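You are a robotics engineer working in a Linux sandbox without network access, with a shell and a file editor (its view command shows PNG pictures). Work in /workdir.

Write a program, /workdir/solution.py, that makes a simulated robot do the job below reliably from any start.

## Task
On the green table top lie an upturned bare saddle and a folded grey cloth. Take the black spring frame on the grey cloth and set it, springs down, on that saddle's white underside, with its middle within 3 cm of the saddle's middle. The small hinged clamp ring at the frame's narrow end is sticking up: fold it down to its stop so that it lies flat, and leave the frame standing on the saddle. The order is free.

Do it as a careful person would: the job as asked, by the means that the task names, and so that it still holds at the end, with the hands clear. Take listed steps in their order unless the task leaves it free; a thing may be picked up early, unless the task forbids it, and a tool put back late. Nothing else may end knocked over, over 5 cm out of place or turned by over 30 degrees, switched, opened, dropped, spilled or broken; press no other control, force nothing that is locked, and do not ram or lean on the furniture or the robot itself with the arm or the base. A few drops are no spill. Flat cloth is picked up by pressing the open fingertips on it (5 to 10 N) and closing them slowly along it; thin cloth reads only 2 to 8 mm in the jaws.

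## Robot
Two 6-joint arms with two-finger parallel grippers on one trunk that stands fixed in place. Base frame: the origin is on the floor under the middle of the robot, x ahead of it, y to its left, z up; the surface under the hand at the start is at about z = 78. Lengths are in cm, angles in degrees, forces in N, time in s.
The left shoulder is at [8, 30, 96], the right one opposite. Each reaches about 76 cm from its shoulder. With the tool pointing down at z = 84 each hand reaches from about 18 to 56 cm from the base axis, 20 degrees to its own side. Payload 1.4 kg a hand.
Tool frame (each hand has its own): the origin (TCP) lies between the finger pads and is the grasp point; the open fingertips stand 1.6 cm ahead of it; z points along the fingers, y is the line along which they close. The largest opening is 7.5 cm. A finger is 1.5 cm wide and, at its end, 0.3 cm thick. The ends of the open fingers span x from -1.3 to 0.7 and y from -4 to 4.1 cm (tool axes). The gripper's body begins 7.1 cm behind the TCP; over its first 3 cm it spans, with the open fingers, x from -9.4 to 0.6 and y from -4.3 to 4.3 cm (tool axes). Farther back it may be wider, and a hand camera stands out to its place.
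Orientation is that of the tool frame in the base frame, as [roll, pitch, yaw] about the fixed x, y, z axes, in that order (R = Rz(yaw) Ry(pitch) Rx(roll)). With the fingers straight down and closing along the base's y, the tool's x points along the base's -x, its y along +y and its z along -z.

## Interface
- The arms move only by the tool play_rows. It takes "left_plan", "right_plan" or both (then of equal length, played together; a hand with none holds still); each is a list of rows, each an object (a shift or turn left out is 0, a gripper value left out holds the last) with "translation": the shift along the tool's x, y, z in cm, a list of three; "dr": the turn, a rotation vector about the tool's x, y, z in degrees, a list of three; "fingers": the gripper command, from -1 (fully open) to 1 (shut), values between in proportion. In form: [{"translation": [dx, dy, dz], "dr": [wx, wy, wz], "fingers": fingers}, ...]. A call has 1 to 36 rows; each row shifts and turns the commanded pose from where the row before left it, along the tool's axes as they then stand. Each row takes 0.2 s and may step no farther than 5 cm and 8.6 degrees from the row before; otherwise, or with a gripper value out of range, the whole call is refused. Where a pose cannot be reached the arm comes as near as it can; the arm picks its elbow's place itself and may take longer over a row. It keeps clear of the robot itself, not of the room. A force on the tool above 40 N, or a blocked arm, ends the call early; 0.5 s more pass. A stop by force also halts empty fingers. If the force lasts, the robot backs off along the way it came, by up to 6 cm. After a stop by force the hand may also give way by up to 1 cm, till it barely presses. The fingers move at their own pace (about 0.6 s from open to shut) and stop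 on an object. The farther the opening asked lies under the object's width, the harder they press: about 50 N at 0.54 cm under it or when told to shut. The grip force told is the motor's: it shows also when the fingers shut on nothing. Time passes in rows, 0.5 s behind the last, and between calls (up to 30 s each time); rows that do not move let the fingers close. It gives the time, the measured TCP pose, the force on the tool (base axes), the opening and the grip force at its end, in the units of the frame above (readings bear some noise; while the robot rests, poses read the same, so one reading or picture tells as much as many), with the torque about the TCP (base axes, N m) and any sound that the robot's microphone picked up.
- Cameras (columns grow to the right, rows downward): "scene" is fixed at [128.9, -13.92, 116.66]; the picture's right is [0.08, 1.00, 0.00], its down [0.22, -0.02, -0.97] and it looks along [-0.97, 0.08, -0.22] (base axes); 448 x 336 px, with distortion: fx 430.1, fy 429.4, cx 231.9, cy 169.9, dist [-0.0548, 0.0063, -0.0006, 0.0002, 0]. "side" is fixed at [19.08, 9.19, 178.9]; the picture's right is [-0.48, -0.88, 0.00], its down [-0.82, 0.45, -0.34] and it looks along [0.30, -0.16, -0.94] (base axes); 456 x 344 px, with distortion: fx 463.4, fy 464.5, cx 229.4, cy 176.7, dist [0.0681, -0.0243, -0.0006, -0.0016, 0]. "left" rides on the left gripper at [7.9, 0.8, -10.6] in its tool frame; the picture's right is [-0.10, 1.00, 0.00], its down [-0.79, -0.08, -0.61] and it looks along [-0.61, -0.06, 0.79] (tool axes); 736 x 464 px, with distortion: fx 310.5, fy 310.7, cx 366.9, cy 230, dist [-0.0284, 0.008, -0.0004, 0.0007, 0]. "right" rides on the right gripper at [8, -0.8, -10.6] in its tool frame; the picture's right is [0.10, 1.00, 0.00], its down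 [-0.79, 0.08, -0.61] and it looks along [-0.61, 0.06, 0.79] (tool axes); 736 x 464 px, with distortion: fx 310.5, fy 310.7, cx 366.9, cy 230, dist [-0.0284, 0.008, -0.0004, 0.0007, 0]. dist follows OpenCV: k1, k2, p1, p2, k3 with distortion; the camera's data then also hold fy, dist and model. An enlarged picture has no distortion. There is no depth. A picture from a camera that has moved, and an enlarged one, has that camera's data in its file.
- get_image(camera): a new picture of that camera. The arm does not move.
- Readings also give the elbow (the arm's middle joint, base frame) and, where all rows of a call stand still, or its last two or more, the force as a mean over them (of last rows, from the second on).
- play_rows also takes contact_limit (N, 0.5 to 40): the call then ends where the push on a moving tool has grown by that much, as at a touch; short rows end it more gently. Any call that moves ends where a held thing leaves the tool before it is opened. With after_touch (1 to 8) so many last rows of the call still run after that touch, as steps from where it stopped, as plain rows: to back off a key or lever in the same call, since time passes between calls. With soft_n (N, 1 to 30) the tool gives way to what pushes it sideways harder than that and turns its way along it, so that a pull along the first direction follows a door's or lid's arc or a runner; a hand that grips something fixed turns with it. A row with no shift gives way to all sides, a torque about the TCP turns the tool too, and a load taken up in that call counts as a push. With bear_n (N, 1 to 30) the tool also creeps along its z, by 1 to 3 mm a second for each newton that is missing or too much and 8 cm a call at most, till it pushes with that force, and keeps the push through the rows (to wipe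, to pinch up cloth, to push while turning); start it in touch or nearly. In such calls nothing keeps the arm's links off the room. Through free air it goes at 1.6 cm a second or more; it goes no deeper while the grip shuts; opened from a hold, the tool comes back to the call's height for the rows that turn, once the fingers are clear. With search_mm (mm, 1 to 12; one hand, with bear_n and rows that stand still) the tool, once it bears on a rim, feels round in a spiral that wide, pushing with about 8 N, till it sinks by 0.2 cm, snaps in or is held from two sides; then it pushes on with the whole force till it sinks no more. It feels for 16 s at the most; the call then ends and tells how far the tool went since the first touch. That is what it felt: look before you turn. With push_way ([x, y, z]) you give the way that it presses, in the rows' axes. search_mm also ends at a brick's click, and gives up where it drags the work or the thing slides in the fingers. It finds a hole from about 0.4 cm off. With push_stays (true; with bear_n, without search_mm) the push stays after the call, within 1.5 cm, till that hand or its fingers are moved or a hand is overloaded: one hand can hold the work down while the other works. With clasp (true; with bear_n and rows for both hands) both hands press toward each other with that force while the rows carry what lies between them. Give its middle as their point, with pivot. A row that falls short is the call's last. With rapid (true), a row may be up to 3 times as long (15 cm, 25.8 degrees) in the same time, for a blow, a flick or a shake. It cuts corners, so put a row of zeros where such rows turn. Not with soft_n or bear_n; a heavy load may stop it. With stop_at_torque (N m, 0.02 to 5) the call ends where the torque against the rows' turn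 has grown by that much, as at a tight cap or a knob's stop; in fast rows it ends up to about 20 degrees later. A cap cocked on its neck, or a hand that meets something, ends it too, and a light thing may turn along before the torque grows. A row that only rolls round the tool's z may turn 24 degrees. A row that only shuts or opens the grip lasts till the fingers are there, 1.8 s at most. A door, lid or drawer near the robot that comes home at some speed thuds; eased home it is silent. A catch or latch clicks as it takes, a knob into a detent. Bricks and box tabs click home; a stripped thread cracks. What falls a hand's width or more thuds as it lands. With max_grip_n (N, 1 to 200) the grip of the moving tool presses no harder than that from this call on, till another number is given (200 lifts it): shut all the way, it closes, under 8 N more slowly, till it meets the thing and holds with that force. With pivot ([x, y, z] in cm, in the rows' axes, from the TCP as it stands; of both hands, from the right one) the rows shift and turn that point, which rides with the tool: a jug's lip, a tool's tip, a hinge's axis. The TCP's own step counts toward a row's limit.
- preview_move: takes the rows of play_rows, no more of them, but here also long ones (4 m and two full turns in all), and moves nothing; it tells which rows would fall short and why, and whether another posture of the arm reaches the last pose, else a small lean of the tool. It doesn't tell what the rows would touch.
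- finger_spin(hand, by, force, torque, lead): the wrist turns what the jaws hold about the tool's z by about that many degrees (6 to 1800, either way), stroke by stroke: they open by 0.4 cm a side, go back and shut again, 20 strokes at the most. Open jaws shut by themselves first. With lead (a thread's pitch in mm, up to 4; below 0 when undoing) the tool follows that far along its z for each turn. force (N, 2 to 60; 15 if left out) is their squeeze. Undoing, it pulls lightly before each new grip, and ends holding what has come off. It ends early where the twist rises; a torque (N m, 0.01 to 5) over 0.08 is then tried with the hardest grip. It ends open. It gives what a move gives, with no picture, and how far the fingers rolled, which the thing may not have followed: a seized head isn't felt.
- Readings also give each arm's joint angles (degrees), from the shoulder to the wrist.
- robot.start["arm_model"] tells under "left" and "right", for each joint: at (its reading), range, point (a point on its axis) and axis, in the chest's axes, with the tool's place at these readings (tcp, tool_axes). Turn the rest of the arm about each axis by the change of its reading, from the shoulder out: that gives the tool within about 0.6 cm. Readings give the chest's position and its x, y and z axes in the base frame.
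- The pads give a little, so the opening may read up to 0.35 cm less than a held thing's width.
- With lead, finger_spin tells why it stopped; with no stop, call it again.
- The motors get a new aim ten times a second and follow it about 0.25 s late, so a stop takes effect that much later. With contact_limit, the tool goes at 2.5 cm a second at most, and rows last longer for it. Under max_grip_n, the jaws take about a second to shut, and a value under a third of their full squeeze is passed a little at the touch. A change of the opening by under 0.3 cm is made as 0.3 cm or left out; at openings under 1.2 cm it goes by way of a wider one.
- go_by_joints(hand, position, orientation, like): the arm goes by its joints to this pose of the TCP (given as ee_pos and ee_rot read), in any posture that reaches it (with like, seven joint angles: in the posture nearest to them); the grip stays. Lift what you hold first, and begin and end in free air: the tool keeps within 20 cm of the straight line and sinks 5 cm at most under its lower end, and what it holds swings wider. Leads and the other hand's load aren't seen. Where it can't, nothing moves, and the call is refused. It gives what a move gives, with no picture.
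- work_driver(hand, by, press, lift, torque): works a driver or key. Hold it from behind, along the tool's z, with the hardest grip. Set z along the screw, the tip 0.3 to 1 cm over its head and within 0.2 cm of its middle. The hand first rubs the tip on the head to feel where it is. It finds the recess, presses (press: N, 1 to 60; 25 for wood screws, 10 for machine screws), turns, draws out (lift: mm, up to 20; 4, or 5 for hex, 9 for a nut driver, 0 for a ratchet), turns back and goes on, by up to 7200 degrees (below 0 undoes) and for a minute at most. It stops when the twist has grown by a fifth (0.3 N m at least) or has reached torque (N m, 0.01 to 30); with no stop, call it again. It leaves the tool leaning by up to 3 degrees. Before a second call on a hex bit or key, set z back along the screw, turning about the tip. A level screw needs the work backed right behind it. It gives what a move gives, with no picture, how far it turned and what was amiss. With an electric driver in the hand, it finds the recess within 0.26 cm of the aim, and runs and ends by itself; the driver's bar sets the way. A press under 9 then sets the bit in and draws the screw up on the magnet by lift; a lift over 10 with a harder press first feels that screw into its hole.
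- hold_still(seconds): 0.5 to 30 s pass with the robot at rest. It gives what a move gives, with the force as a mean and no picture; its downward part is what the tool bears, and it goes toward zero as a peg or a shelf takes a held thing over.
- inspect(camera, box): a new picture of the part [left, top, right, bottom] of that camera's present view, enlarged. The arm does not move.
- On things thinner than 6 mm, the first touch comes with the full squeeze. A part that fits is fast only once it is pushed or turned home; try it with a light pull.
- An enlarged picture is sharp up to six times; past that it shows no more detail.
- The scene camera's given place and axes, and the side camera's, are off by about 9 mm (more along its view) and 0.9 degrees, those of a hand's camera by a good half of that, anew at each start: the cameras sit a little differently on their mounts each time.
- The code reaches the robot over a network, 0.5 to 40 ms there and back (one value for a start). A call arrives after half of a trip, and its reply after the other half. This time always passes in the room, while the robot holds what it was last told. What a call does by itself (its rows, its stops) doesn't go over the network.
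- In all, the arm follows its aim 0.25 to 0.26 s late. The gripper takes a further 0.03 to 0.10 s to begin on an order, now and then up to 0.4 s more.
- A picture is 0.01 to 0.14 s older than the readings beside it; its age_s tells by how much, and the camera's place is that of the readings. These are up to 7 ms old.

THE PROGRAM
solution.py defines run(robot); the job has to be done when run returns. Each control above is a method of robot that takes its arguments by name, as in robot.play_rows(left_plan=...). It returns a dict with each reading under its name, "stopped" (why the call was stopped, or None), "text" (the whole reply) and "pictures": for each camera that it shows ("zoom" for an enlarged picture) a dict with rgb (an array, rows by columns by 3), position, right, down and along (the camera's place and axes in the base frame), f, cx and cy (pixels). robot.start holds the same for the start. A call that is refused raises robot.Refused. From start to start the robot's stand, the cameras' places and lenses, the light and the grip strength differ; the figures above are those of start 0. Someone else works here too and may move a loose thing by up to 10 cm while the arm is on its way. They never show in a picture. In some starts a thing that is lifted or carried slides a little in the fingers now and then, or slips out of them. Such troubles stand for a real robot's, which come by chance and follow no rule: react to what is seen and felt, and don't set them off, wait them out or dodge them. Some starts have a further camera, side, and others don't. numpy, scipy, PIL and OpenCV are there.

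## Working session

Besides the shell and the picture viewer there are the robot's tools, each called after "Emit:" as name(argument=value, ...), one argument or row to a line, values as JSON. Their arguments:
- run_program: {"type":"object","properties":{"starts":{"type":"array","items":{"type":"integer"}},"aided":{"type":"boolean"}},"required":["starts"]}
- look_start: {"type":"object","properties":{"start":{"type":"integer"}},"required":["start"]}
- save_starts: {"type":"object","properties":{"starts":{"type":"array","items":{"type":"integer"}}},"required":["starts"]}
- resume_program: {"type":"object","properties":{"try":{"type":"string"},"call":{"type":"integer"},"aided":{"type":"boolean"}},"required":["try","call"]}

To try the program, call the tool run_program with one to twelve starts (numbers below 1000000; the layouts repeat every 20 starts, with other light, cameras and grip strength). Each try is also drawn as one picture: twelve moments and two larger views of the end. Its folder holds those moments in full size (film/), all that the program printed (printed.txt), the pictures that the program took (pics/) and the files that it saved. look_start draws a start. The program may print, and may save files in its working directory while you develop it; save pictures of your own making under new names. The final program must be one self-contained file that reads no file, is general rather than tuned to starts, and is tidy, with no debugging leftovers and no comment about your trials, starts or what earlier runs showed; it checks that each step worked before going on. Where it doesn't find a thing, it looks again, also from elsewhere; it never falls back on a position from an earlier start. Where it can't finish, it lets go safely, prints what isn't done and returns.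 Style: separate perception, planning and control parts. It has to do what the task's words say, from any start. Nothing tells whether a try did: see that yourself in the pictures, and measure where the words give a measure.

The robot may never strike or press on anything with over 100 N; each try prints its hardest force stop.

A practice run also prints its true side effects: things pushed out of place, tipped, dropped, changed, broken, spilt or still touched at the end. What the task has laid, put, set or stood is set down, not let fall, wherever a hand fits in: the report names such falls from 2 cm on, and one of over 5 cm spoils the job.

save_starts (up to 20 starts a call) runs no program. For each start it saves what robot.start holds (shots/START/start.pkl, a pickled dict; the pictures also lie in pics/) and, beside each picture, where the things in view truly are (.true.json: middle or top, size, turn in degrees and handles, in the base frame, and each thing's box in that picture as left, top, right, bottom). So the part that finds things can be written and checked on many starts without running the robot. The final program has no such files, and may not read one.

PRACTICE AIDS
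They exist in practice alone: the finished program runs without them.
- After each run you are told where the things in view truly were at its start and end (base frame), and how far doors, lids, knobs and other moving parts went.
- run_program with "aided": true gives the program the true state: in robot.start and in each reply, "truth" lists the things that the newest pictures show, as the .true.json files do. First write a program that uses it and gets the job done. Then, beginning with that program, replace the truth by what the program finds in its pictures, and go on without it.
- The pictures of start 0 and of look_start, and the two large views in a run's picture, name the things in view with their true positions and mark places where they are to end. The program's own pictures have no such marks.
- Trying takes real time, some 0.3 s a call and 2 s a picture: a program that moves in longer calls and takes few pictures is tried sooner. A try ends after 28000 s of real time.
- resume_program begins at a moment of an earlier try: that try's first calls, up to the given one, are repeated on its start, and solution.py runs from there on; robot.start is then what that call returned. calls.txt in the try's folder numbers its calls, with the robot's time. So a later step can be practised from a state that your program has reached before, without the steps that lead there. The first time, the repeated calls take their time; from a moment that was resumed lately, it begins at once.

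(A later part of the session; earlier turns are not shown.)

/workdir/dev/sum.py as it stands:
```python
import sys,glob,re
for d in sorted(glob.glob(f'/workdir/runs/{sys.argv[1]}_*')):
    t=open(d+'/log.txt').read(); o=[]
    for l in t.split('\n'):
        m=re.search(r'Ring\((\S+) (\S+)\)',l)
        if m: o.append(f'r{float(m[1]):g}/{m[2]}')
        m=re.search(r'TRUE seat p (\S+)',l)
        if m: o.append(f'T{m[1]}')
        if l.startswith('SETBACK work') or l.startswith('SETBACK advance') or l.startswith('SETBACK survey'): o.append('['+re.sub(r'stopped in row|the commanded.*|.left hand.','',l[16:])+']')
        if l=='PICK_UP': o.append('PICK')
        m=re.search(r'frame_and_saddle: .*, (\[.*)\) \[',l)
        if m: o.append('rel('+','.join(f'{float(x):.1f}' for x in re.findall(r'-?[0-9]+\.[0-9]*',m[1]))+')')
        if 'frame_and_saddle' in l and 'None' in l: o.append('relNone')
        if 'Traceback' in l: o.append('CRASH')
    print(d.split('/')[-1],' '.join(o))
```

Emit:
run_program(
  starts=[103,105,106,111],
  aided=true,
)

```text
start 103: the program ran to its end; ended at 85 s after 59 calls; force stops 0; side effects: none; picture: runs/027_start103/film.png
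truly, at the start (base frame, cm): spring frame middle [51.9, 13.0, 84.3], turned -90.0 degrees; bicycle saddle middle [50.9, -17.6, 82.4], turned -111.0 degrees; seat post clamp middle [53.6, 13.0, 89.3], turned to 80.0 degrees (shut 0.0, open 100.0); flange nut middle [46.0, -31.6, 78.3], turned -50.0 degrees; flange nut middle [50.1, -36.6, 78.3], turned -21.0 degrees; flange nut middle [52.0, -33.7, 78.3], turned -67.0 degrees; flange nut middle [52.2, -35.0, 78.3], turned -44.0 degrees; flange nut middle [53.9, -32.0, 78.3], turned -90.0 degrees; folded cleaning cloth middle [52.0, 13.0, 79.0], turned -90.0 degrees; torn bag of nuts middle [67.2, -38.7, 79.4]; water bottle middle [62.9, -65.0, 81.0], turned -53.0 degrees
truly, at the end (base frame, cm): spring frame middle [50.3, -17.9, 90.1], turned -137.0 degrees; bicycle saddle middle [50.9, -17.6, 82.4], turned -111.0 degrees; seat post clamp middle [52.5, -20.3, 93.2], turned to -0.0 degrees (shut 0.0, open 100.0); flange nut middle [46.0, -31.6, 78.3], turned -50.0 degrees; flange nut middle [50.1, -36.6, 78.3], turned -21.0 degrees; flange nut middle [52.0, -33.7, 78.3], turned -67.0 degrees; flange nut middle [52.2, -35.0, 78.3], turned -44.0 degrees; flange nut middle [53.9, -32.0, 78.3], turned -90.0 degrees; folded cleaning cloth middle [52.0, 12.9, 79.0], turned -90.0 degrees; torn bag of nuts middle [67.2, -38.7, 79.4]; bottle cap middle [54.3, -71.6, 81.0], turned -53.0 degrees; water bottle middle [62.9, -65.0, 81.0], turned -53.0 degrees
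truly, parts that move: seat post clamp turns from 0 (shut) to 100 (open) degrees: 80 at the start, -0 to 80 on the way, -0 at the end; seat post clamp turns from 0 (shut) to 100 (open) degrees: 30.9 at the start, -0 to 30.9 on the way, -0 at the end; seat post clamp turns from 0 (shut) to 100 (open) degrees: -0 at the start, -0 to -0 on the way, -0 at the end; seat post clamp turns from 0 (shut) to 100 (open) degrees: -0 at the start, -0 to -0 on the way, -0 at the end; seat post clamp turns from 0 (shut) to 100 (open) degrees: -0 at the start, -0 to -0 on the way, -0 at the end

start 105: the program ran to its end; ended at 81 s after 57 calls; force stops 0; side effects: none; picture: runs/027_start105/film.png
truly, at the start (base frame, cm): spring frame middle [56.9, 13.0, 84.3], turned -90.0 degrees; bicycle saddle middle [55.9, -17.6, 82.4], turned -111.0 degrees; seat post clamp middle [58.6, 13.0, 89.3], turned to 80.0 degrees (shut 0.0, open 100.0); flange nut middle [51.0, -31.6, 78.3], turned -50.0 degrees; flange nut middle [55.1, -36.6, 78.3], turned -21.0 degrees; flange nut middle [57.0, -33.7, 78.3], turned -67.0 degrees; flange nut middle [57.2, -35.0, 78.3], turned -44.0 degrees; flange nut middle [58.9, -32.0, 78.3], turned -90.0 degrees; folded cleaning cloth middle [57.0, 13.0, 79.0], turned -90.0 degrees; torn bag of nuts middle [72.2, -38.7, 79.4]
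truly, at the end (base frame, cm): spring frame middle [55.1, -18.2, 90.1], turned -137.0 degrees; bicycle saddle middle [55.9, -17.6, 82.4], turned -111.0 degrees; seat post clamp middle [57.3, -20.6, 93.2], turned to -0.0 degrees (shut 0.0, open 100.0); flange nut middle [51.0, -31.6, 78.3], turned -50.0 degrees; flange nut middle [55.1, -36.6, 78.3], turned -21.0 degrees; flange nut middle [57.0, -33.7, 78.3], turned -67.0 degrees; flange nut middle [57.2, -35.0, 78.3], turned -44.0 degrees; flange nut middle [58.9, -32.0, 78.3], turned -90.0 degrees; folded cleaning cloth middle [57.0, 13.0, 79.0], turned -90.0 degrees; torn bag of nuts middle [72.2, -38.7, 79.4]; bottle cap middle [59.3, -71.6, 81.0], turned -53.0 degrees
truly, parts that move: seat post clamp turns from 0 (shut) to 100 (open) degrees: 80 at the start, -0 to 80 on the way, -0 at the end; seat post clamp turns from 0 (shut) to 100 (open) degrees: 12.2 at the start, 12.2 to 12.2 on the way, 12.2 at the end; seat post clamp turns from 0 (shut) to 100 (open) degrees: -0 at the start, -0 to -0 on the way, -0 at the end; seat post clamp turns from 0 (shut) to 100 (open) degrees: -0 at the start, -0 to -0 on the way, -0 at the end; seat post clamp turns from 0 (shut) to 100 (open) degrees: -0 at the start, -0 to -0 on the way, -0 at the end

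start 106: the program ran to its end; ended at 369 s after 241 calls; force stops 0; side effects: none; picture: runs/027_start106/film.png
truly, at the start (base frame, cm): spring frame middle [51.9, 13.0, 84.3], turned -90.0 degrees; bicycle saddle middle [50.9, -17.6, 82.4], turned -111.0 degrees; seat post clamp middle [53.6, 13.0, 89.3], turned to 80.0 degrees (shut 0.0, open 100.0); flange nut middle [46.0, -31.6, 78.3], turned -50.0 degrees; flange nut middle [50.1, -36.6, 78.3], turned -21.0 degrees; flange nut middle [52.0, -33.7, 78.3], turned -67.0 degrees; flange nut middle [52.2, -35.0, 78.3], turned -44.0 degrees; flange nut middle [53.9, -32.0, 78.3], turned -90.0 degrees; folded cleaning cloth middle [52.0, 13.0, 79.0], turned -90.0 degrees; torn bag of nuts middle [67.2, -38.7, 79.4]; water bottle middle [62.9, -65.0, 81.0], turned -53.0 degrees; bottle cap middle [54.3, -71.6, 81.0], turned -53.0 degrees
truly, at the end (base frame, cm): spring frame middle [50.6, -17.2, 90.1], turned -137.0 degrees; bicycle saddle middle [51.0, -17.6, 82.4], turned -111.0 degrees; seat post clamp middle [52.8, -19.6, 93.2], turned to -0.0 degrees (shut 0.0, open 100.0); flange nut middle [46.0, -31.6, 78.3], turned -50.0 degrees; flange nut middle [50.1, -36.6, 78.3], turned -21.0 degrees; flange nut middle [52.0, -33.7, 78.3], turned -67.0 degrees; flange nut middle [52.2, -35.0, 78.3], turned -44.0 degrees; flange nut middle [53.9, -32.0, 78.3], turned -90.0 degrees; folded cleaning cloth middle [52.0, 12.9, 79.0], turned -90.0 degrees; torn bag of nuts middle [67.2, -38.7, 79.4]; bottle cap middle [54.3, -71.6, 81.0], turned -53.0 degrees; water bottle middle [62.9, -65.0, 81.0], turned -53.0 degrees
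truly, parts that move: seat post clamp turns from 0 (shut) to 100 (open) degrees: 80 at the start, -0 to 80 on the way, -0 at the end; seat post clamp turns from 0 (shut) to 100 (open) degrees: 31.1 at the start, -0 to 31.1 on the way, -0 at the end; seat post clamp turns from 0 (shut) to 100 (open) degrees: -0 at the start, -0 to -0 on the way, -0 at the end; seat post clamp turns from 0 (shut) to 100 (open) degrees: -0 at the start, -0 to -0 on the way, -0 at the end; seat post clamp turns from 0 (shut) to 100 (open) degrees: -0 at the start, -0 to -0 on the way, -0 at the end
Looking again: stopped in row 9 (left hand): the held thing left the tool; the commanded pose is now the measured one
Looking again: the spring frame has left the fingers
Looking again: stopped in row 6 (left hand): the held thing left the tool; the commanded pose is now the measured one

start 111: the program ran to its end; ended at 114 s after 76 calls; force stops 0; side effects: none; picture: runs/027_start111/film.png
truly, at the start (base frame, cm): spring frame middle [56.9, 13.0, 84.3], turned -90.0 degrees; bicycle saddle middle [55.9, -17.6, 82.4], turned -111.0 degrees; seat post clamp middle [58.6, 13.0, 89.3], turned to 80.0 degrees (shut 0.0, open 100.0); flange nut middle [51.0, -31.6, 78.3], turned -50.0 degrees; flange nut middle [55.1, -36.6, 78.3], turned -21.0 degrees; flange nut middle [57.0, -33.7, 78.3], turned -67.0 degrees; flange nut middle [57.2, -35.0, 78.3], turned -44.0 degrees; flange nut middle [58.9, -32.0, 78.3], turned -90.0 degrees; folded cleaning cloth middle [57.0, 13.0, 79.0], turned -90.0 degrees; torn bag of nuts middle [72.2, -38.7, 79.4]
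truly, at the end (base frame, cm): spring frame middle [55.1, -17.8, 90.1], turned -136.0 degrees; bicycle saddle middle [55.9, -17.6, 82.4], turned -111.0 degrees; seat post clamp middle [57.4, -20.2, 93.2], turned to -0.0 degrees (shut 0.0, open 100.0); flange nut middle [51.0, -31.6, 78.3], turned -50.0 degrees; flange nut middle [55.1, -36.6, 78.3], turned -21.0 degrees; flange nut middle [57.0, -33.7, 78.3], turned -67.0 degrees; flange nut middle [57.2, -35.0, 78.3], turned -44.0 degrees; flange nut middle [58.9, -32.0, 78.3], turned -90.0 degrees; folded cleaning cloth middle [57.0, 13.0, 79.0], turned -90.0 degrees; torn bag of nuts middle [72.2, -38.7, 79.4]; bottle cap middle [59.3, -71.6, 81.0], turned -53.0 degrees
truly, parts that move: seat post clamp turns from 0 (shut) to 100 (open) degrees: 80 at the start, -0 to 80 on the way, -0 at the end; seat post clamp turns from 0 (shut) to 100 (open) degrees: 22.1 at the start, -0 to 22.1 on the way, -0 at the end; seat post clamp turns from 0 (shut) to 100 (open) degrees: -0 at the start, -0 to -0 on the way, -0 at the end; seat post clamp turns from 0 (shut) to 100 (open) degrees: -0 at the start, -0 to -0 on the way, -0 at the end; seat post clamp turns from 0 (shut) to 100 (open) degrees: -0 at the start, -0 to -0 on the way, -0 at the end
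Looking again: stopped in row 9 (left hand): the held thing left the tool; the commanded pose is now the measured one
```

```bash
cd /workdir && python3 dev/sum.py 027 | sed 's/PICK/\n   PICK/g'; awk '/^CHECK_SEAT/{c++} c==1' runs/027_start106/log.txt | grep -v trail | cut -c1-150 | head -24;  grep -o "TRUE spring ([^)]*)" runs/027_start106/log.txt | tr '\n' ' ' | sed 's/TRUE spring//g'
```

```text
027_start103 T80.0 r81/1.6 r81/1.6 T30.9 r30/1.5 T-0.0 r0/2.8 
   PICK r0/2.6 rel(-8.1,28.6,4.2,18.0,1.3) rel(0.5,2.6,4.2,-27.9,0.8) rel(-0.2,-0.2,4.9,-25.6,1.0) r-3/3.0 rel(-0.4,-0.6,0.1,-28.3,0.2)
027_start105 T80.0 r81/1.9 r84/1.0 T24.2 r24/2.1 T-0.0 r-1.5/2.1 
   PICK r0/3.2 rel(-8.2,29.5,3.8,18.6,2.3) rel(0.8,-0.4,5.0,-25.6,1.7) r-1.5/1.9 rel(-0.2,-0.8,0.3,-28.7,0.8)
027_start106 T80.0 r81/1.4 r78/1.9 T31.1 r24/2.2 T-0.0 r0/2.5 
   PICK r0/2.6 [ 9 : the held thing left the tool; ] r0/2.6 
   PICK r0/2.5 relNone rel(1.5,1.1,3.1,-26.4,4.6) rel(-0.4,-0.4,4.2,-25.9,1.5) r-1.5/2.5 rel(-2.2,-0.3,0.6,-30.4,1.7) 
   PICK r0/2.8 relNone rel(1.9,0.1,4.7,-25.6,3.1) rel(-0.1,0.8,3.2,-26.4,1.5) r-1.5/2.6 rel(-2.0,-0.2,0.4,-27.9,2.5) 
   PICK r0/3.2 relNone rel(1.8,0.2,3.7,-25.5,4.1) rel(-0.3,0.4,3.4,-25.8,2.3) r-3/2.5 rel(-2.3,-0.2,0.9,-29.4,2.4) 
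   PICK r0/2.8 relNone [the spring frame has left the fingers] r-3/2.7 
   PICK r0/3.1 [ 6 : the held thing left the tool; ] r-3/2.4 
   PICK r0/3.1 relNone rel(0.8,-0.8,4.9,-26.9,1.7) rel(-0.5,-0.2,3.7,-26.5,1.4) r-1.5/2.5 rel(-0.5,0.3,0.5,-28.4,1.6)
027_start111 T80.0 r81/1.8 r81/1.9 T22.1 r24/1.4 T-0.0 r0/2.8 
   PICK r-3/2.6 [ 9 : the held thing left the tool; ] r-1.5/2.4 
   PICK r-1.5/2.6 rel(-8.7,28.9,4.0,21.8,0.7) rel(0.5,-0.6,3.7,-26.8,3.6) r-3/2.3 rel(-0.5,-0.5,0.1,-27.1,0.6)
CHECK_SEAT
PARK
WATCH_SADDLE
   #78 t=114.4 r 11 rows -> [33.52, -31.11, 108.38] w=7.5   
   #79 get_image right
COMPARE
   #80 inspect scene
   #81 inspect side
  saddle_around: Fit(0.34 seen 1.00 [ 52.92 -26.32  82.82] hd -38.6 lean 0.8) [0.3s]
  saddle_around: Fit(0.77 seen 1.00 [ 51.48 -18.19  86.31] hd -18.3 lean 1.0) [0.3s]
  frame_around: Fit(0.75 seen 1.00 [ 49.74 -18.08  84.85] hd -50.3 lean 0.4) [0.3s]
  saddle_around: Fit(0.54 seen 1.00 [ 49.42 -15.48  84.13] hd -23.1 lean 1.4) [0.3s]
  frame_around: Fit(0.72 seen 1.00 [ 47.57 -15.15  84.77] hd -51.3 lean 5.1) [0.5s]
  frame_and_saddle: ([ 51.48 -18.19  85.8 ] hd -18.3 lean 0.0, [-2.21 -0.35  0.61] hd -30.4 lean 1.7) [1.6s]
  plan_carry: left tilt 58 place hd -45 [0.0s]
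CARRY_TO_SADDLE
PICK_UP
EXAMINE
PARK
   #82 t=118.1 r 8 rows -> [34.93, -37.73, 97.84] w=7.5   
   #83 t=121.6 l 15 rows -> [41.47, -11.09, 101.49] w=7.48   
   #84 get_image left
  frame_around: Fit(0.67 seen 0.96 [ 48.19 -17.25  85.95] hd -47.9 lean 2.5) [0.8s]
  ring_angle_in: Ring(0.0 2.8) [0.4s]
 ([51.9, 13.0, 84.3], -90.0, 0)  ([51.6, 13.0, 84.3], -90.0, 0)  ([51.0, 12.5, 84.3], -90.0, 0)  ([51.1, 12.1, 94.5], -90.0, 1)  ([51.3, -17.5, 93.8], -138.0, 2)  ([48.9, -17.6, 94.6], -138.0, 1)  ([48.6, -17.1, 90.1], -140.0, 0)  ([48.7, -17.3, 93.2], -140.0, 2)  ([51.3, -18.2, 95.4], -138.0, 0)  ([49.4, -16.9, 93.8], -138.0, 1)  ([48.6, -17.0, 90.1], -139.0, 0)  ([48.9, -17.0, 93.5], -139.0, 2)  ([51.3, -18.3, 94.4], -137.0, 1)  ([49.3, -17.2, 93.9], -138.0, 0)  ([48.6, -17.1, 90.1], -139.0, 0)  ([48.8, -17.2, 93.3], -140.0, 2)  ([48.9, -17.7, 90.1], -140.0, 0)  ([48.9, -17.5, 90.1], -141.0, 0)  ([49.1, -17.5, 93.7], -142.0, 2)  ([51.2, -18.2, 94.8], -137.0, 1)  ([50.4, -17.1, 93.3], -137.0, 1)  ([50.6, -17.2, 90.1], -137.0, 0) 
```

```bash
cd /workdir && awk '/^LINE_UP/{c++} c==1' runs/027_start106/log.txt | grep -v trail | cut -c1-150 | sed -n '1,52p' | grep -v "^FIND\|^COMP\|^WATCH"; grep -m2 saddle_anywhere runs/027_start106/log.txt; python3 - <<'EOF'
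import pickle,cv2,numpy as np
L=pickle.load(open('runs/027_start106/log.pkl','rb'))
idx=[i for i,(n,kw,r) in enumerate(L) if n in('inspect','get_image') and 55<i<82]
print([(i,L[i][1]['camera']) for i in idx])
for c in('scene','side'): print(c,L[0][2]['pictures'][c]['position'])
def im(i): 
    a=np.asarray(list(L[i][2]['pictures'].values())[0]['rgb'])[...,::-1]
    if L[i][1]['camera'] in('left','right'): a=cv2.rotate(a,cv2.ROTATE_180)
    return cv2.resize(a,(560,400))
k=idx[-7:-4]+idx[-3:]
cv2.imwrite('v.png',np.vstack([np.hstack([im(i) for i in k[:3]]),np.hstack([im(i) for i in k[3:]])])); print(k)
EOF
```

```text
LINE_UP
   #56 inspect scene TRUE spring ([51.1, 12.1, 94.5], -90.0, 1) TRUE folded ([52.0, 12.9, 79.0], -90.0, 0)
   #57 inspect side
  saddle_around: Fit(0.31 seen 1.00 [ 48.81 -18.52  86.49] hd -23.9 lean 1.3) [0.2s]
  saddle_around: Fit(0.86 seen 1.00 [ 51.28 -18.05  87.11] hd -19.4 lean 1.2) [0.2s]
  frame_around: Fit(0.41 seen 1.00 [52.31 11.45 89.23] hd 0.3 lean 1.3) [0.3s]
  frame_around: Fit(0.26 seen 1.00 [51.21 11.5  90.77] hd 1.3 lean 16.9) [0.3s]
  frame_around: Fit(0.27 seen 1.00 [53.73 11.41 87.99] hd -0.8 lean 19.5) [0.3s]
  frame_and_saddle: ([ 51.28 -18.05  85.8 ] hd -19.4 lean 0.0, None) [1.3s]
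BRING_OVER
   #58 t=82.4 l 12 rows -> [51.29, -16.84, 98.51] w=5.96   
   #59 t=83.7 l 4 rows -> [50.61, -17.08, 97.41] w=5.96   
   #60 t=85.8 r 8 rows -> [36.67, -33.19, 108.46] w=7.5   
   #61 get_image right TRUE spring ([51.3, -17.5, 93.8], -138.0, 2)
  camera_mount: Fit(0.72 seen 0.26 [  8.33  -0.98 -11.71] hd 84.5 lean 37.7) [0.4s]
   #62 inspect scene
   #63 inspect side
  saddle_around: Fit(0.45 seen 1.00 [ 50.06 -20.16  85.7 ] hd -20.9 lean 1.3) [0.3s]
  frame_around: Fit(0.29 seen 1.00 [ 59.06 -13.15  93.1 ] hd -43.8 lean 5.4) [0.3s]
  frame_around: Fit(0.25 seen 1.00 [57.72 -9.8  91.28] hd -49.9 lean 17.2) [0.4s]
  frame_around: Fit(0.30 seen 1.00 [ 58.81 -12.48  94.67] hd -53.1 lean 19.6) [0.4s]
  saddle_around: Fit(0.53 seen 1.00 [ 51.47 -18.15  86.66] hd -17.8 lean 0.4) [0.2s]
  frame_around: Fit(0.32 seen 1.00 [ 52.73 -18.4   87.98] hd -47.5 lean 2.9) [0.3s]
  frame_around: Fit(0.18 seen 1.00 [ 43.65 -11.71  86.01] hd -44.4 lean 14.5) [0.5s]
  frame_around: Fit(0.20 seen 1.00 [ 53.1  -18.95  90.28] hd -49.6 lean 22.8) [0.4s]
  saddle_around: Fit(0.70 seen 1.00 [ 48.45 -16.29  85.99] hd -22.0 lean 2.8) [0.4s]
  frame_around: Fit(0.59 seen 1.00 [ 50.66 -15.37  88.66] hd -48.5 lean 7.3) [0.5s]
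  frame_and_saddle: ([ 48.45 -16.29  85.8 ] hd -22.0 lean 0.0, [1.51 1.06 3.1 ] hd -26.4 lean 4.6) [3.6s]
BRING_OVER
   #64 t=91.9 l 8 rows -> [48.22, -17.06, 98.28] w=5.96   
   #65 t=92.8 r 1 rows -> [34.08, -31.7, 108.71] w=7.5   
   #66 get_image right TRUE spring ([48.9, -17.6, 94.6], -138.0, 1)
   #67 inspect scene
   #68 inspect side
  saddle_around: Fit(0.41 seen 1.00 [ 49.47 -19.48  86.13] hd -23.9 lean 1.4) [0.3s]
  saddle_around: Fit(0.62 seen 1.00 [ 51.88 -18.5   85.21] hd -17.9 lean 1.3) [0.3s]
  frame_around: Fit(0.37 seen 1.00 [ 50.36 -18.82  88.85] hd -48.5 lean 1.8) [0.5s]
  frame_around: Fit(0.21 seen 1.00 [ 48.53 -17.37  92.99] hd -47.7 lean 15.8) [0.5s]
  frame_around: Fit(0.26 seen 1.00 [ 51.21 -19.52  88.3 ] hd -49.1 lean 20.6) [0.5s]
  saddle_around: Fit(0.70 seen 1.00 [ 48.24 -16.03  85.55] hd -22.4 lean 3.1) [0.4s]
  frame_around: Fit(0.61 seen 1.00 [ 48.16 -15.75  89.3 ] hd -48.3 lean 4.5) [0.7s]
  frame_and_saddle: ([ 48.24 -16.03  85.8 ] hd -22.4 lean 0.0, [-0.38 -0.37  4.16] hd -25.9 lean 1.5) [3.2s]
SET_DOWN
   #69 t=97.2 l 4 rows -> [47.85, -16.87, 95.67] w=5.96   
  saddle_anywhere: Fit(0.74 seen 1.00 [ 49.51 -19.48  86.12] hd -22.4 lean 1.2) [0.6s]
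  saddle_anywhere: Fit(0.83 seen 1.00 [ 51.47 -18.12  86.5 ] hd -19.7 lean 0.4) [0.6s]
[(56, 'scene'), (57, 'side'), (61, 'right'), (62, 'scene'), (63, 'side'), (66, 'right'), (67, 'scene'), (68, 'side'), (77, 'right'), (79, 'right'), (80, 'scene'), (81, 'side')]
scene [-13.21  52.62 122.65]
side [ 18.83  -1.26 179.58]
[66, 67, 68, 79, 80, 81]
```

View /workdir/v.png

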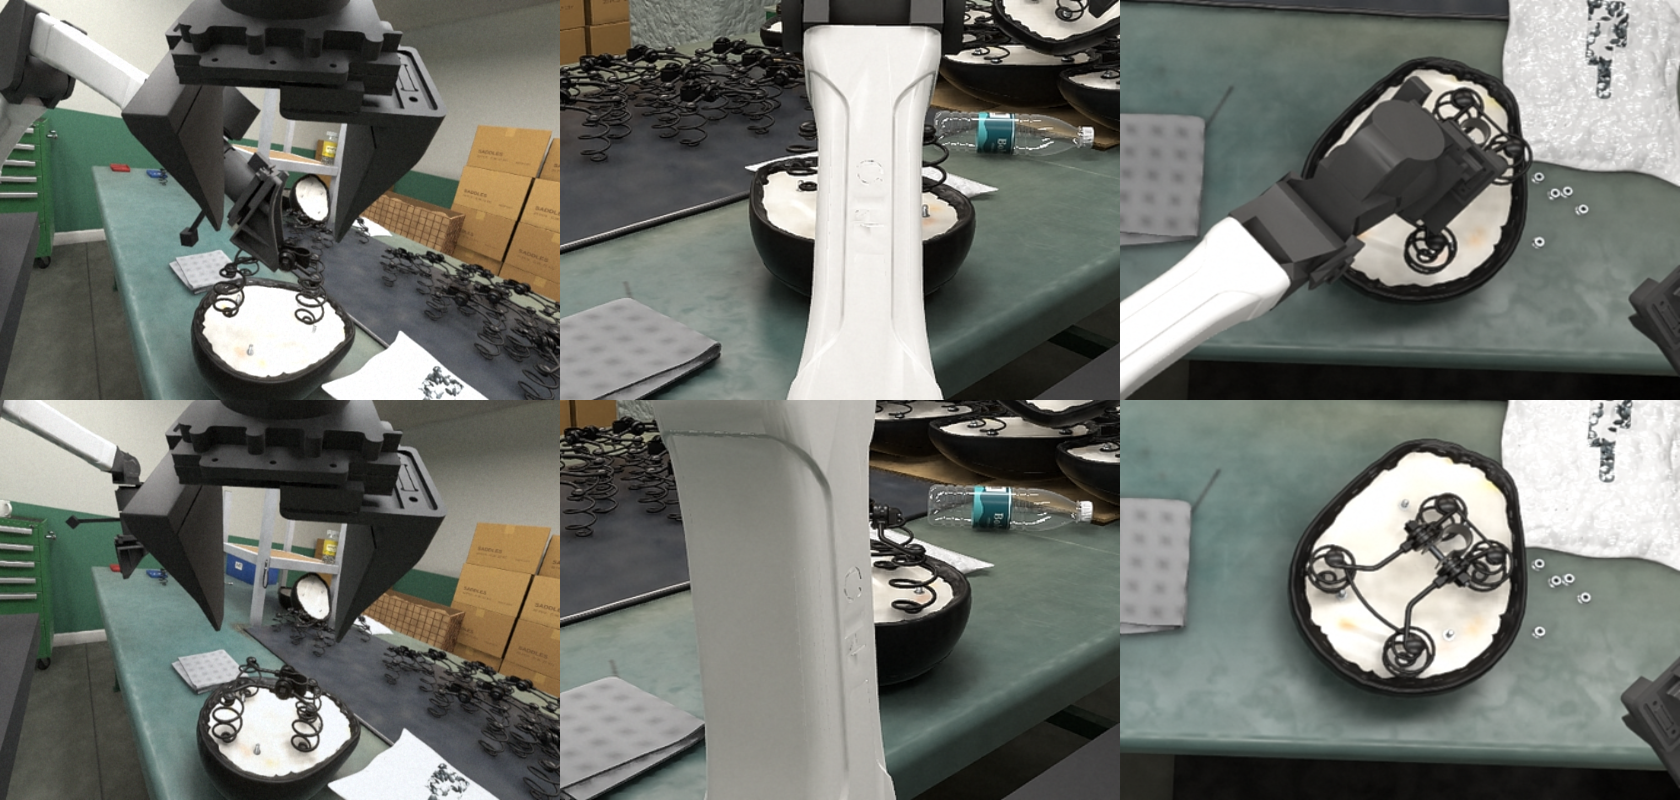

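```bash
cd /workdir && cat dev/t20.py; echo ------; cat dev/t22.py | head -60
```

```text
import sys,pickle; sys.path.insert(0,'dev')
from per import *
np.set_printoptions(precision=1,suppress=True,linewidth=200)
st=pickle.load(open('runs/011_start25/log.pkl','rb'))[0][2]
class H: pass
def solve(arm,pose):
    angles, lever = arm.rest.copy(), 15.0
    for _ in range(60):
        tool, points, axes = arm.forward(angles)
        error = np.r_[pose[:3, 3] - tool[:3, 3], lever * cv2.Rodrigues(pose[:3, :3] @ tool[:3, :3].T)[0].ravel()]
        if np.linalg.norm(error) < 0.05: return angles
        slopes = np.vstack([np.cross(axes, tool[:3, 3] - points).T, lever * axes.T])
        step = np.linalg.solve(slopes.T @ slopes + 0.5 * np.eye(6), slopes.T @ error)
        angles = np.clip(angles + np.degrees(step * min(1, 0.4 / np.abs(step).max())), *arm.limits.T)
    return angles*np.nan
for name in ('left','right'):
    h=H(); h.arm=Kinematics(st,name); print(h.arm.limits.T, h.arm.points)
    for fr,sd in (((51.9,13),(50.9,-17.6)),((56.9,18),(55.9,-12.6)),((56.9,13),(55.9,-17.6))):
        frame=shift(*fr,80); saddle=shift(*sd,85.8)@turn('z',-19)
        for tilt in (50,58,63,68,73):
            grasp = shift(-2.2, 0, RAIL_Z) @ tool_axes(0, tilt)
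            out=[]
            for p in (frame@APPROACH[0]@grasp,frame@grasp,displaced(hovering(frame)@grasp,sag(h,frame)),displaced(hovering(saddle@SEATS[0])@grasp,sag(h,saddle)),saddle@SEATS[0]@grasp):
                a=solve(h.arm,p); out.append(str(a[2:5]))
            print(name,fr,tilt,*out)
------
import sys,pickle,glob; sys.path.insert(0,'dev')
from per import *
np.set_printoptions(precision=2,suppress=True,linewidth=200)
R=pickle.load(open('dev/fus.pkl','rb'))
def kind(r):
    d=r['F'][:3,3]-r['S'][:3,3]
    return 'lift' if np.hypot(*d[:2])>12 else 'seat' if d[2]<0.5 else 'hover'
for kd in ('lift','hover','seat'):
  for k in ('scene','side','hand'):
    E=[];n=0;W=[]
    for r in R:
        if kind(r)!=kd or k not in r['v']: continue
        n+=1
        S,ws,F,wf,c=r['v'][k]
        if min(ws,wf)<0.42: continue
        e=(F[:3,3]-S[:3,3])-(r['F'][:3,3]-r['S'][:3,3])
        u=F[:3,3]-c; u/=np.linalg.norm(u)
        E.append(np.r_[e,e@u,np.linalg.norm(e-(e@u)*u),heading(S)-heading(r['S']),heading(F)-heading(r['F']),lean(S)]); W.append((ws,wf))
    if E: print(kd,k,len(E),'of',n,'mean',np.mean(E,0),'sd',np.std(E,0),'w',np.mean(W,0))
def fuse(r,cams,along,gate,base,thr=0.42):
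    s=[(r['v'][k]) for k in cams if k in r['v'] and r['v'][k][1]>=.42 and r['v'][k][3]>=thr]
    if not s: return None
    Sb=level_at(max(s,key=lambda x:x[1])[0],PAN_Z)
    sg=[]
    for S,ws,F,wf,c in s:
        rel=inverse(S)@F; sight=(inverse(S)@np.r_[c,1])[:3]
        if base: rel[:3,3]=Sb[:3,:3].T@(F[:3,3]-S[:3,3]); sight=Sb[:3,:3].T@(c-F[:3,3])
        sg.append((ws*wf,rel,sight))
    best=max(sg,key=lambda x:x[0])[1]; T=np.zeros((6,6)); p=np.zeros(6)
    for w,pose,sight in sg:
        if np.all(np.less(gap(pose,best),gate)):
            f=np.eye(6); f[:3,:3]-=along*np.outer(sight,sight)/(sight@sight)
            T+=w**WP*f; p+=w**WP*f@difference(pose,best)
    rel=displaced(best,np.linalg.solve(T,p))
    e=Sb[:3,:3]@rel[:3,3]-(r['F'][:3,3]-r['S'][:3,3])
    return np.r_[e,heading(rel)-heading(inverse(r['S'])@r['F'])]
for cams in (('scene','side','hand'),('scene','hand'),('hand',),('side','hand')):
  for WP,along,gate,base,thr in ((2,.93,(3,10),0,.42),(2,.93,(8,14),0,.42),(2,.97,(8,14),1,.42),(1,.97,(8,14),1,.42),(1,.97,(8,14),0,.42),(0,.97,(8,14),1,.42),(1,.99,(8,14),1,.42),(1,.97,(8,14),1,.3)):
    o=''
    for kd in ('lift','hover','seat'):
        E=[fuse(r,cams,along,gate,base,thr) for r in R if kind(r)==kd]; n=len(E); E=np.array([e for e in E if e is not None])
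        if len(E): xy=np.hypot(*E[:,:2].T); o+=f' | {kd} {len(E)}/{n} xy {np.sqrt(np.mean(xy**2)):.2f} max {xy.max():.2f} z {E[:,2].mean():.1f}±{E[:,2].std():.1f} hd {E[:,3].mean():.1f}±{E[:,3].std():.1f}'
    print(''.join(c[1] for c in cams),WP,along,gate,base,thr,o)
```

```bash
cd /workdir && ls && ls src dev && wc -l src/* && cat dev/build.sh
```

```text
dev
m_scene.png
m_side.png
pics
runs
shots
solution.py
src
start0
v.png
dev:
base.py
base2.py
build.sh
carry.sh
ev.py
exp1.py
exp2.py
exp3.py
final_026.py
fit2.py
fit3.py
fitmodel.py
fitsaddle.py
fitsaddle2.py
fus.pkl
mont.py
per.py
sol_011.py
src_011
src_020
sum.py
t1.py
t10.py
t2.py
t20.py
t21.py
t22.py
t3.py
t30.py
t31.py
t32.py
t33.py
t4.py
t5.py
t6.py
t7.py
t8.py
t9.py
v_grasp.py
v_noside.py
v_relay.py
v_wrong.py
views.pkl
wrap.py

src:
a_head.py
b_shapes.py
c_vision.py
d_scene.py
e_plan.py
f_control.py
g_job.py
   74 src/a_head.py
   92 src/b_shapes.py
  358 src/c_vision.py
  100 src/d_scene.py
  197 src/e_plan.py
  150 src/f_control.py
  291 src/g_job.py
 1262 total
cd /workdir; cat src/[a-g]_*.py > dev/per.py
if [ "$1" = final ]; then cp dev/per.py solution.py; else cat dev/per.py dev/wrap.py > solution.py; fi
python3 -m pyflakes dev/per.py 2>/dev/null; python3 -c "import ast;ast.parse(open('solution.py').read())"
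```

```bash
cd /workdir && cat src/g_job.py
```

```text
# ----------------------------------------------------------------------------------------------
# Control: the job
# ----------------------------------------------------------------------------------------------

ROUNDS = 12
FLAT = 2.0  # the largest reading of the ring's angle that counts as flat
OFF_MIDDLE = 2.0  # how far from the saddle's middle the frame may be measured


class Job:
    """Works in rounds: each looks how things stand and does what is still missing."""

    def __init__(self, robot):
        self.robot = robot
        self.hands = [Hand(robot, name) for name in HANDS]
        self.cameras = FixedCameras(robot)
        self.frame = self.saddle = None
        self.cloth = None  # the frame's pose before it was first lifted
        self.busy_hand = None  # the hand that is at the frame
        self.ring_flat = self.frame_set_down = self.frame_seated = False

    def other(self, hand):
        return self.hands[1 - self.hands.index(hand)]

    def park(self, *hands):
        for hand in hands:
            hand.travel(parking_place(hand))

    # Looking

    def all_views(self):
        """Pictures of the table: first from the fixed cameras, then from one hand after the other."""
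        yield self.cameras.look()
        for hand in self.hands:
            self.park(self.other(hand))
            for y in (15, -10):
                post = table_viewpoint(hand, hand.side * y)
                if post is not None:
                    hand.travel(post)
                    yield [hand.look()]
        self.park(*self.hands)

    def locate(self, finder, name):
        for views in self.all_views():
            best = max(map(finder, views), key=worth, default=NO_FIT)
            if worth(best) >= SURE_AFAR:
                return best.pose
        raise Setback(f"the {name} wasn't found")

    def survey(self):
        heights = (CLOTH_Z - 0.5,) if self.cloth is None else (TABLE_Z, CLOTH_Z, PAN_Z)
        self.saddle = level_at(self.locate(saddle_anywhere, "saddle"), PAN_Z)
        self.frame = self.locate(lambda view: frame_anywhere(view, heights), "spring frame")

    def examine(self, hand):
        """Finds the frame with a hand's own camera, and tells the ring's angle."""
        self.park(self.other(hand))
        for offsets in ((0, 20, -20, 40, -40), (25, -25, 45, -45)):
            post = frame_viewpoint(hand, self.frame, offsets)
            if post is None:
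                continue
            hand.travel(post)
            view = hand.look()
            fit = frame_around(view, self.frame, 6)
            if worth(fit) < SURE_NEAR:
                fit = frame_around(view, self.frame, 14, range(-40, 41, 8))
            if worth(fit) >= SURE_NEAR:
                self.frame = fit.pose
                return ring_angle_in(view, fit.pose)
        raise Setback("the spring frame isn't where it was seen")

    def watch_saddle(self, hand):
        """A hand's picture of the saddle, as a list; empty where the other hand is in its way."""
        post = saddle_viewpoint(hand, self.saddle, self.other(hand).pose)
        if post is not None:
            with suppress(Setback):
                hand.travel(post)
                return [hand.look()]
        self.park(hand)
        return []

    def compare(self, guesses, hand_views=()):
        """Finds the saddle anew and gives the frame's pose relative to it, or None."""
        middle, reach = (self.saddle[:3, 3] + guesses[0][:3, 3]) / 2, 26 + gap(self.saddle, guesses[0])[0] / 2
        saddle, relative = frame_and_saddle([*self.cameras.look_at(middle, reach), *hand_views], guesses, self.saddle)
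        if saddle is not None:
            self.saddle = saddle
        elif hand_views:
            raise Setback("the saddle isn't where it was seen")
        return relative

    def find_hold(self, hand, held, hand_views=()):
        """The frame's pose in the tool's axes as the other cameras now see it, since it may slide."""
        relative = self.compare([hand.pose @ turn("y", swing) @ held for swing in (0, 18, -18)], hand_views)
        return held if relative is None else inverse(hand.pose) @ self.saddle @ relative

    def check_seat(self):
        watcher = max(self.hands, key=lambda hand: hand.side * self.saddle[1, 3])
        self.park(self.other(watcher))
        relative = self.compare([self.frame], self.watch_saddle(watcher))
        if relative is None:
            raise Setback("the spring frame wasn't seen on the saddle")
        return np.hypot(*relative[:2, 3]) < OFF_MIDDLE and lean(relative) < 7 and abs(relative[2, 3]) < 2

    # Acting

    def approach(self, hand, pose):
        """Goes to a pose in the frame's axes and looks from there, till the frame is where it is expected."""
        self.busy_hand = hand
        for _ in range(3):
            hand.command([self.frame @ pose], 2.5, 6)
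            hand.settle(self.frame @ pose, 0.6)
            view = hand.look()
            fit = refind_frame(view, self.frame)
            if fit.score < SURE_NEAR:
                raise Setback("the spring frame isn't where it was seen")
            moved, self.frame = gap(fit.pose, self.frame)[0], fit.pose
            if moved < 1.5:
                break
        return view

    def leave_frame(self):
        """Takes the hand off the frame; one that holds it lets go only once it stands."""
        hand = self.busy_hand
        if hand is not None:
            if hand.holds_frame:
                hand.lower()
            self.busy_hand = None
            hand.back_off()

    def fold_ring(self, hand, plan, angle):
        """Pushes and presses the ring till a look from close by shows it flat."""
        hand.grip(SHUT)
        for tries in range(6):
            was_steep = angle > plan.STEEP
            angle = ring_angle_in(self.approach(hand, plan.ready(angle)), self.frame).angle
            if angle <= FLAT:
                self.leave_frame()
                return
            if angle > plan.STEEP:
                hand.command([self.frame @ plan.ready(angle)], 2, 5)
                hand.settle(self.frame @ plan.ready(angle))
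                hand.follow([self.frame @ pose for pose in plan.push(angle, tries)], 0.6)
                hand.command([self.frame @ plan.behind(35, 4.5)], 1)
                angle = 30
            elif not was_steep:
                hand.settle(self.frame @ plan.ready(angle))
                hand.command([self.frame @ pose for pose in plan.press(angle)], 0.5)
                hand.command([displaced(hand.aim, -(0.7 + 0.1 * tries) * sag(hand, hand.pose))], 0.6)
                hand.command([shift(0, 0, 3.5) @ hand.pose], 1)
                angle = 0
        raise Setback("the ring hasn't gone down to its stop")

    def take_hold(self, hand, grasp):
        """Shuts the fingers on the cheeks. Their opening tells if they are short, on the rails, or on the nuts."""
        for _ in range(3):
            hand.follow([self.frame @ grasp], 1)
            hand.settle(self.frame @ grasp)
            hand.grip(SHUT)
            shortfall = CHEEK_SPAN - hand.opening
            if abs(shortfall) < 0.35:
                return
            hand.grip(OPEN)
            if shortfall > 1.3:
                break
            self.frame = self.frame @ shift(0.7 * np.sign(shortfall), 0, 0)
        raise Setback("the fingers missed the clamp's cheeks")

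    def pick_up(self, hand, grasp):
        """Takes the frame and lifts it; gives its pose in the tool's axes."""
        self.examine(hand)
        self.approach(hand, APPROACH[0] @ grasp)
        hand.follow([self.frame @ APPROACH[1] @ grasp], 2)
        self.take_hold(hand, grasp)
        self.frame = standing(self.frame)
        if self.cloth is None:
            self.cloth = self.frame
        self.ring_flat = self.frame_set_down = False
        held = inverse(hand.pose) @ self.frame
        lifted = level_at(self.frame, HOVER_Z) @ inverse(held)
        hand.command([displaced(pose, sag(hand, pose)) for pose in (hand.pose, lifted)], 1.8, 3.5)
        return held

    def bring_over(self, hand, held, place):
        """Takes the held frame, level and clear of the saddle's rim, as nearly over a place as it goes."""
        if lowest_point(hand.pose @ held) < PAN_Z + 2:
            with suppress(Setback):
                hand.follow([level_at(hand.pose @ held, HOVER_Z) @ inverse(held)], 0.8, 2)
            hand.check_hold()
        hover = level_at(place, HOVER_Z) @ inverse(held)
        distance = gap(hover, hand.pose)[0]
        with suppress(Setback):
            hand.follow([hover], np.clip(distance / 8, 0.3, 2.5), np.clip(distance, 1, 5))
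            hand.settle(hover, 0.7)
        hand.check_hold()

    def line_up(self, hand, held, seat):
        """Brings the frame over its seat on the saddle; gives its pose in the tool's axes."""
        held = self.find_hold(hand, held)
        for tries in range(5):
            self.bring_over(hand, held, self.saddle @ seat)
            held = self.find_hold(hand, held, self.watch_saddle(self.other(hand)))
            miss = difference(self.saddle @ seat, hand.pose @ held)
            if np.linalg.norm(miss[:2]) < 1.2 + 0.2 * tries and np.linalg.norm(miss[3:]) < 6 + tries:
                return held
        raise Setback("the spring frame couldn't be brought over the saddle")

    def set_down(self, hand, held, place):
        """Lowers the frame onto a place and lets go; an arm that stops on the way sinks the rest by itself."""
        tool = place @ inverse(held)
        with suppress(Setback):
            hand.follow([shift(0, 0, 1.5) @ tool], 0.7, 2)
            hand.follow([tool], 0.5, 2)
        hand.check_hold()
        self.leave_frame()
        self.frame = place

    def carry_to_saddle(self, plan):
        """Stands the frame on the saddle, or puts it back if it can't be lined up there."""
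        hand, seat = plan.hand, inverse(self.saddle) @ plan.place
        held = self.pick_up(hand, plan.grasp)
        try:
            held = self.line_up(hand, held, seat)
        except Setback:
            if hand.holds_frame:
                self.park(self.other(hand))
                self.bring_over(hand, held, self.frame)
                self.set_down(hand, held, self.frame)
            raise
        self.set_down(hand, held, self.saddle @ seat)
        self.frame_set_down = True

    def bring_into_reach(self):
        """Stands the frame on the cloth in such a way that one hand can take it on to the saddle."""
        cloth = level_at(self.frame if self.cloth is None else self.cloth, CLOTH_Z)
        plan = plan_relay(self.hands, self.frame, self.saddle, cloth)
        if plan is None:
            raise Setback("the spring frame or the saddle is out of reach")
        held = self.pick_up(plan.hand, plan.grasp)
        self.bring_over(plan.hand, held, plan.place)
        self.set_down(plan.hand, held, plan.place)

    def advance(self):
        """One round."""
        self.ring_flat = self.frame_seated = False
        self.leave_frame()
        if self.frame is None:
            self.survey()
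        folding = plan_fold(self.hands, self.frame)
        if folding is None:
            raise Setback("the ring is out of reach")
        ring = self.examine(folding[0])
        if ring.angle > FLAT or ring.lead < 0.8:
            self.fold_ring(*folding, ring.angle if ring.lead >= 0.8 and ring.angle < 25 else 80)
        self.ring_flat = True
        self.frame_seated = self.frame_set_down and self.check_seat()
        if not self.frame_seated:
            plan = plan_carry(self.hands, self.frame, self.saddle)
            if plan is None:
                self.bring_into_reach()
            else:
                self.carry_to_saddle(plan)

    def withdraw(self):
        """Gets both hands clear of the work, the idle one first, as far as they will go."""
        for hand in sorted(self.hands, key=lambda hand: hand is self.busy_hand):
            with suppress(Setback, self.robot.Refused):
                if hand is self.busy_hand:
                    self.leave_frame()
                self.park(hand)

    def work(self):
        for _ in range(ROUNDS):
            try:
                self.advance()
            except (Setback, self.robot.Refused) as setback:
                print(f"Looking again: {setback}")
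                self.frame = None
                self.withdraw()
            if self.ring_flat and self.frame_seated:
                break
        self.withdraw()


def run(robot):
    job = Job(robot)
    job.work()
    if not job.ring_flat:
        print("Not done: the clamp ring wasn't seen to lie flat.")
    if not job.frame_seated:
        print("Not done: the spring frame wasn't seen to stand in the middle of the saddle.")
```

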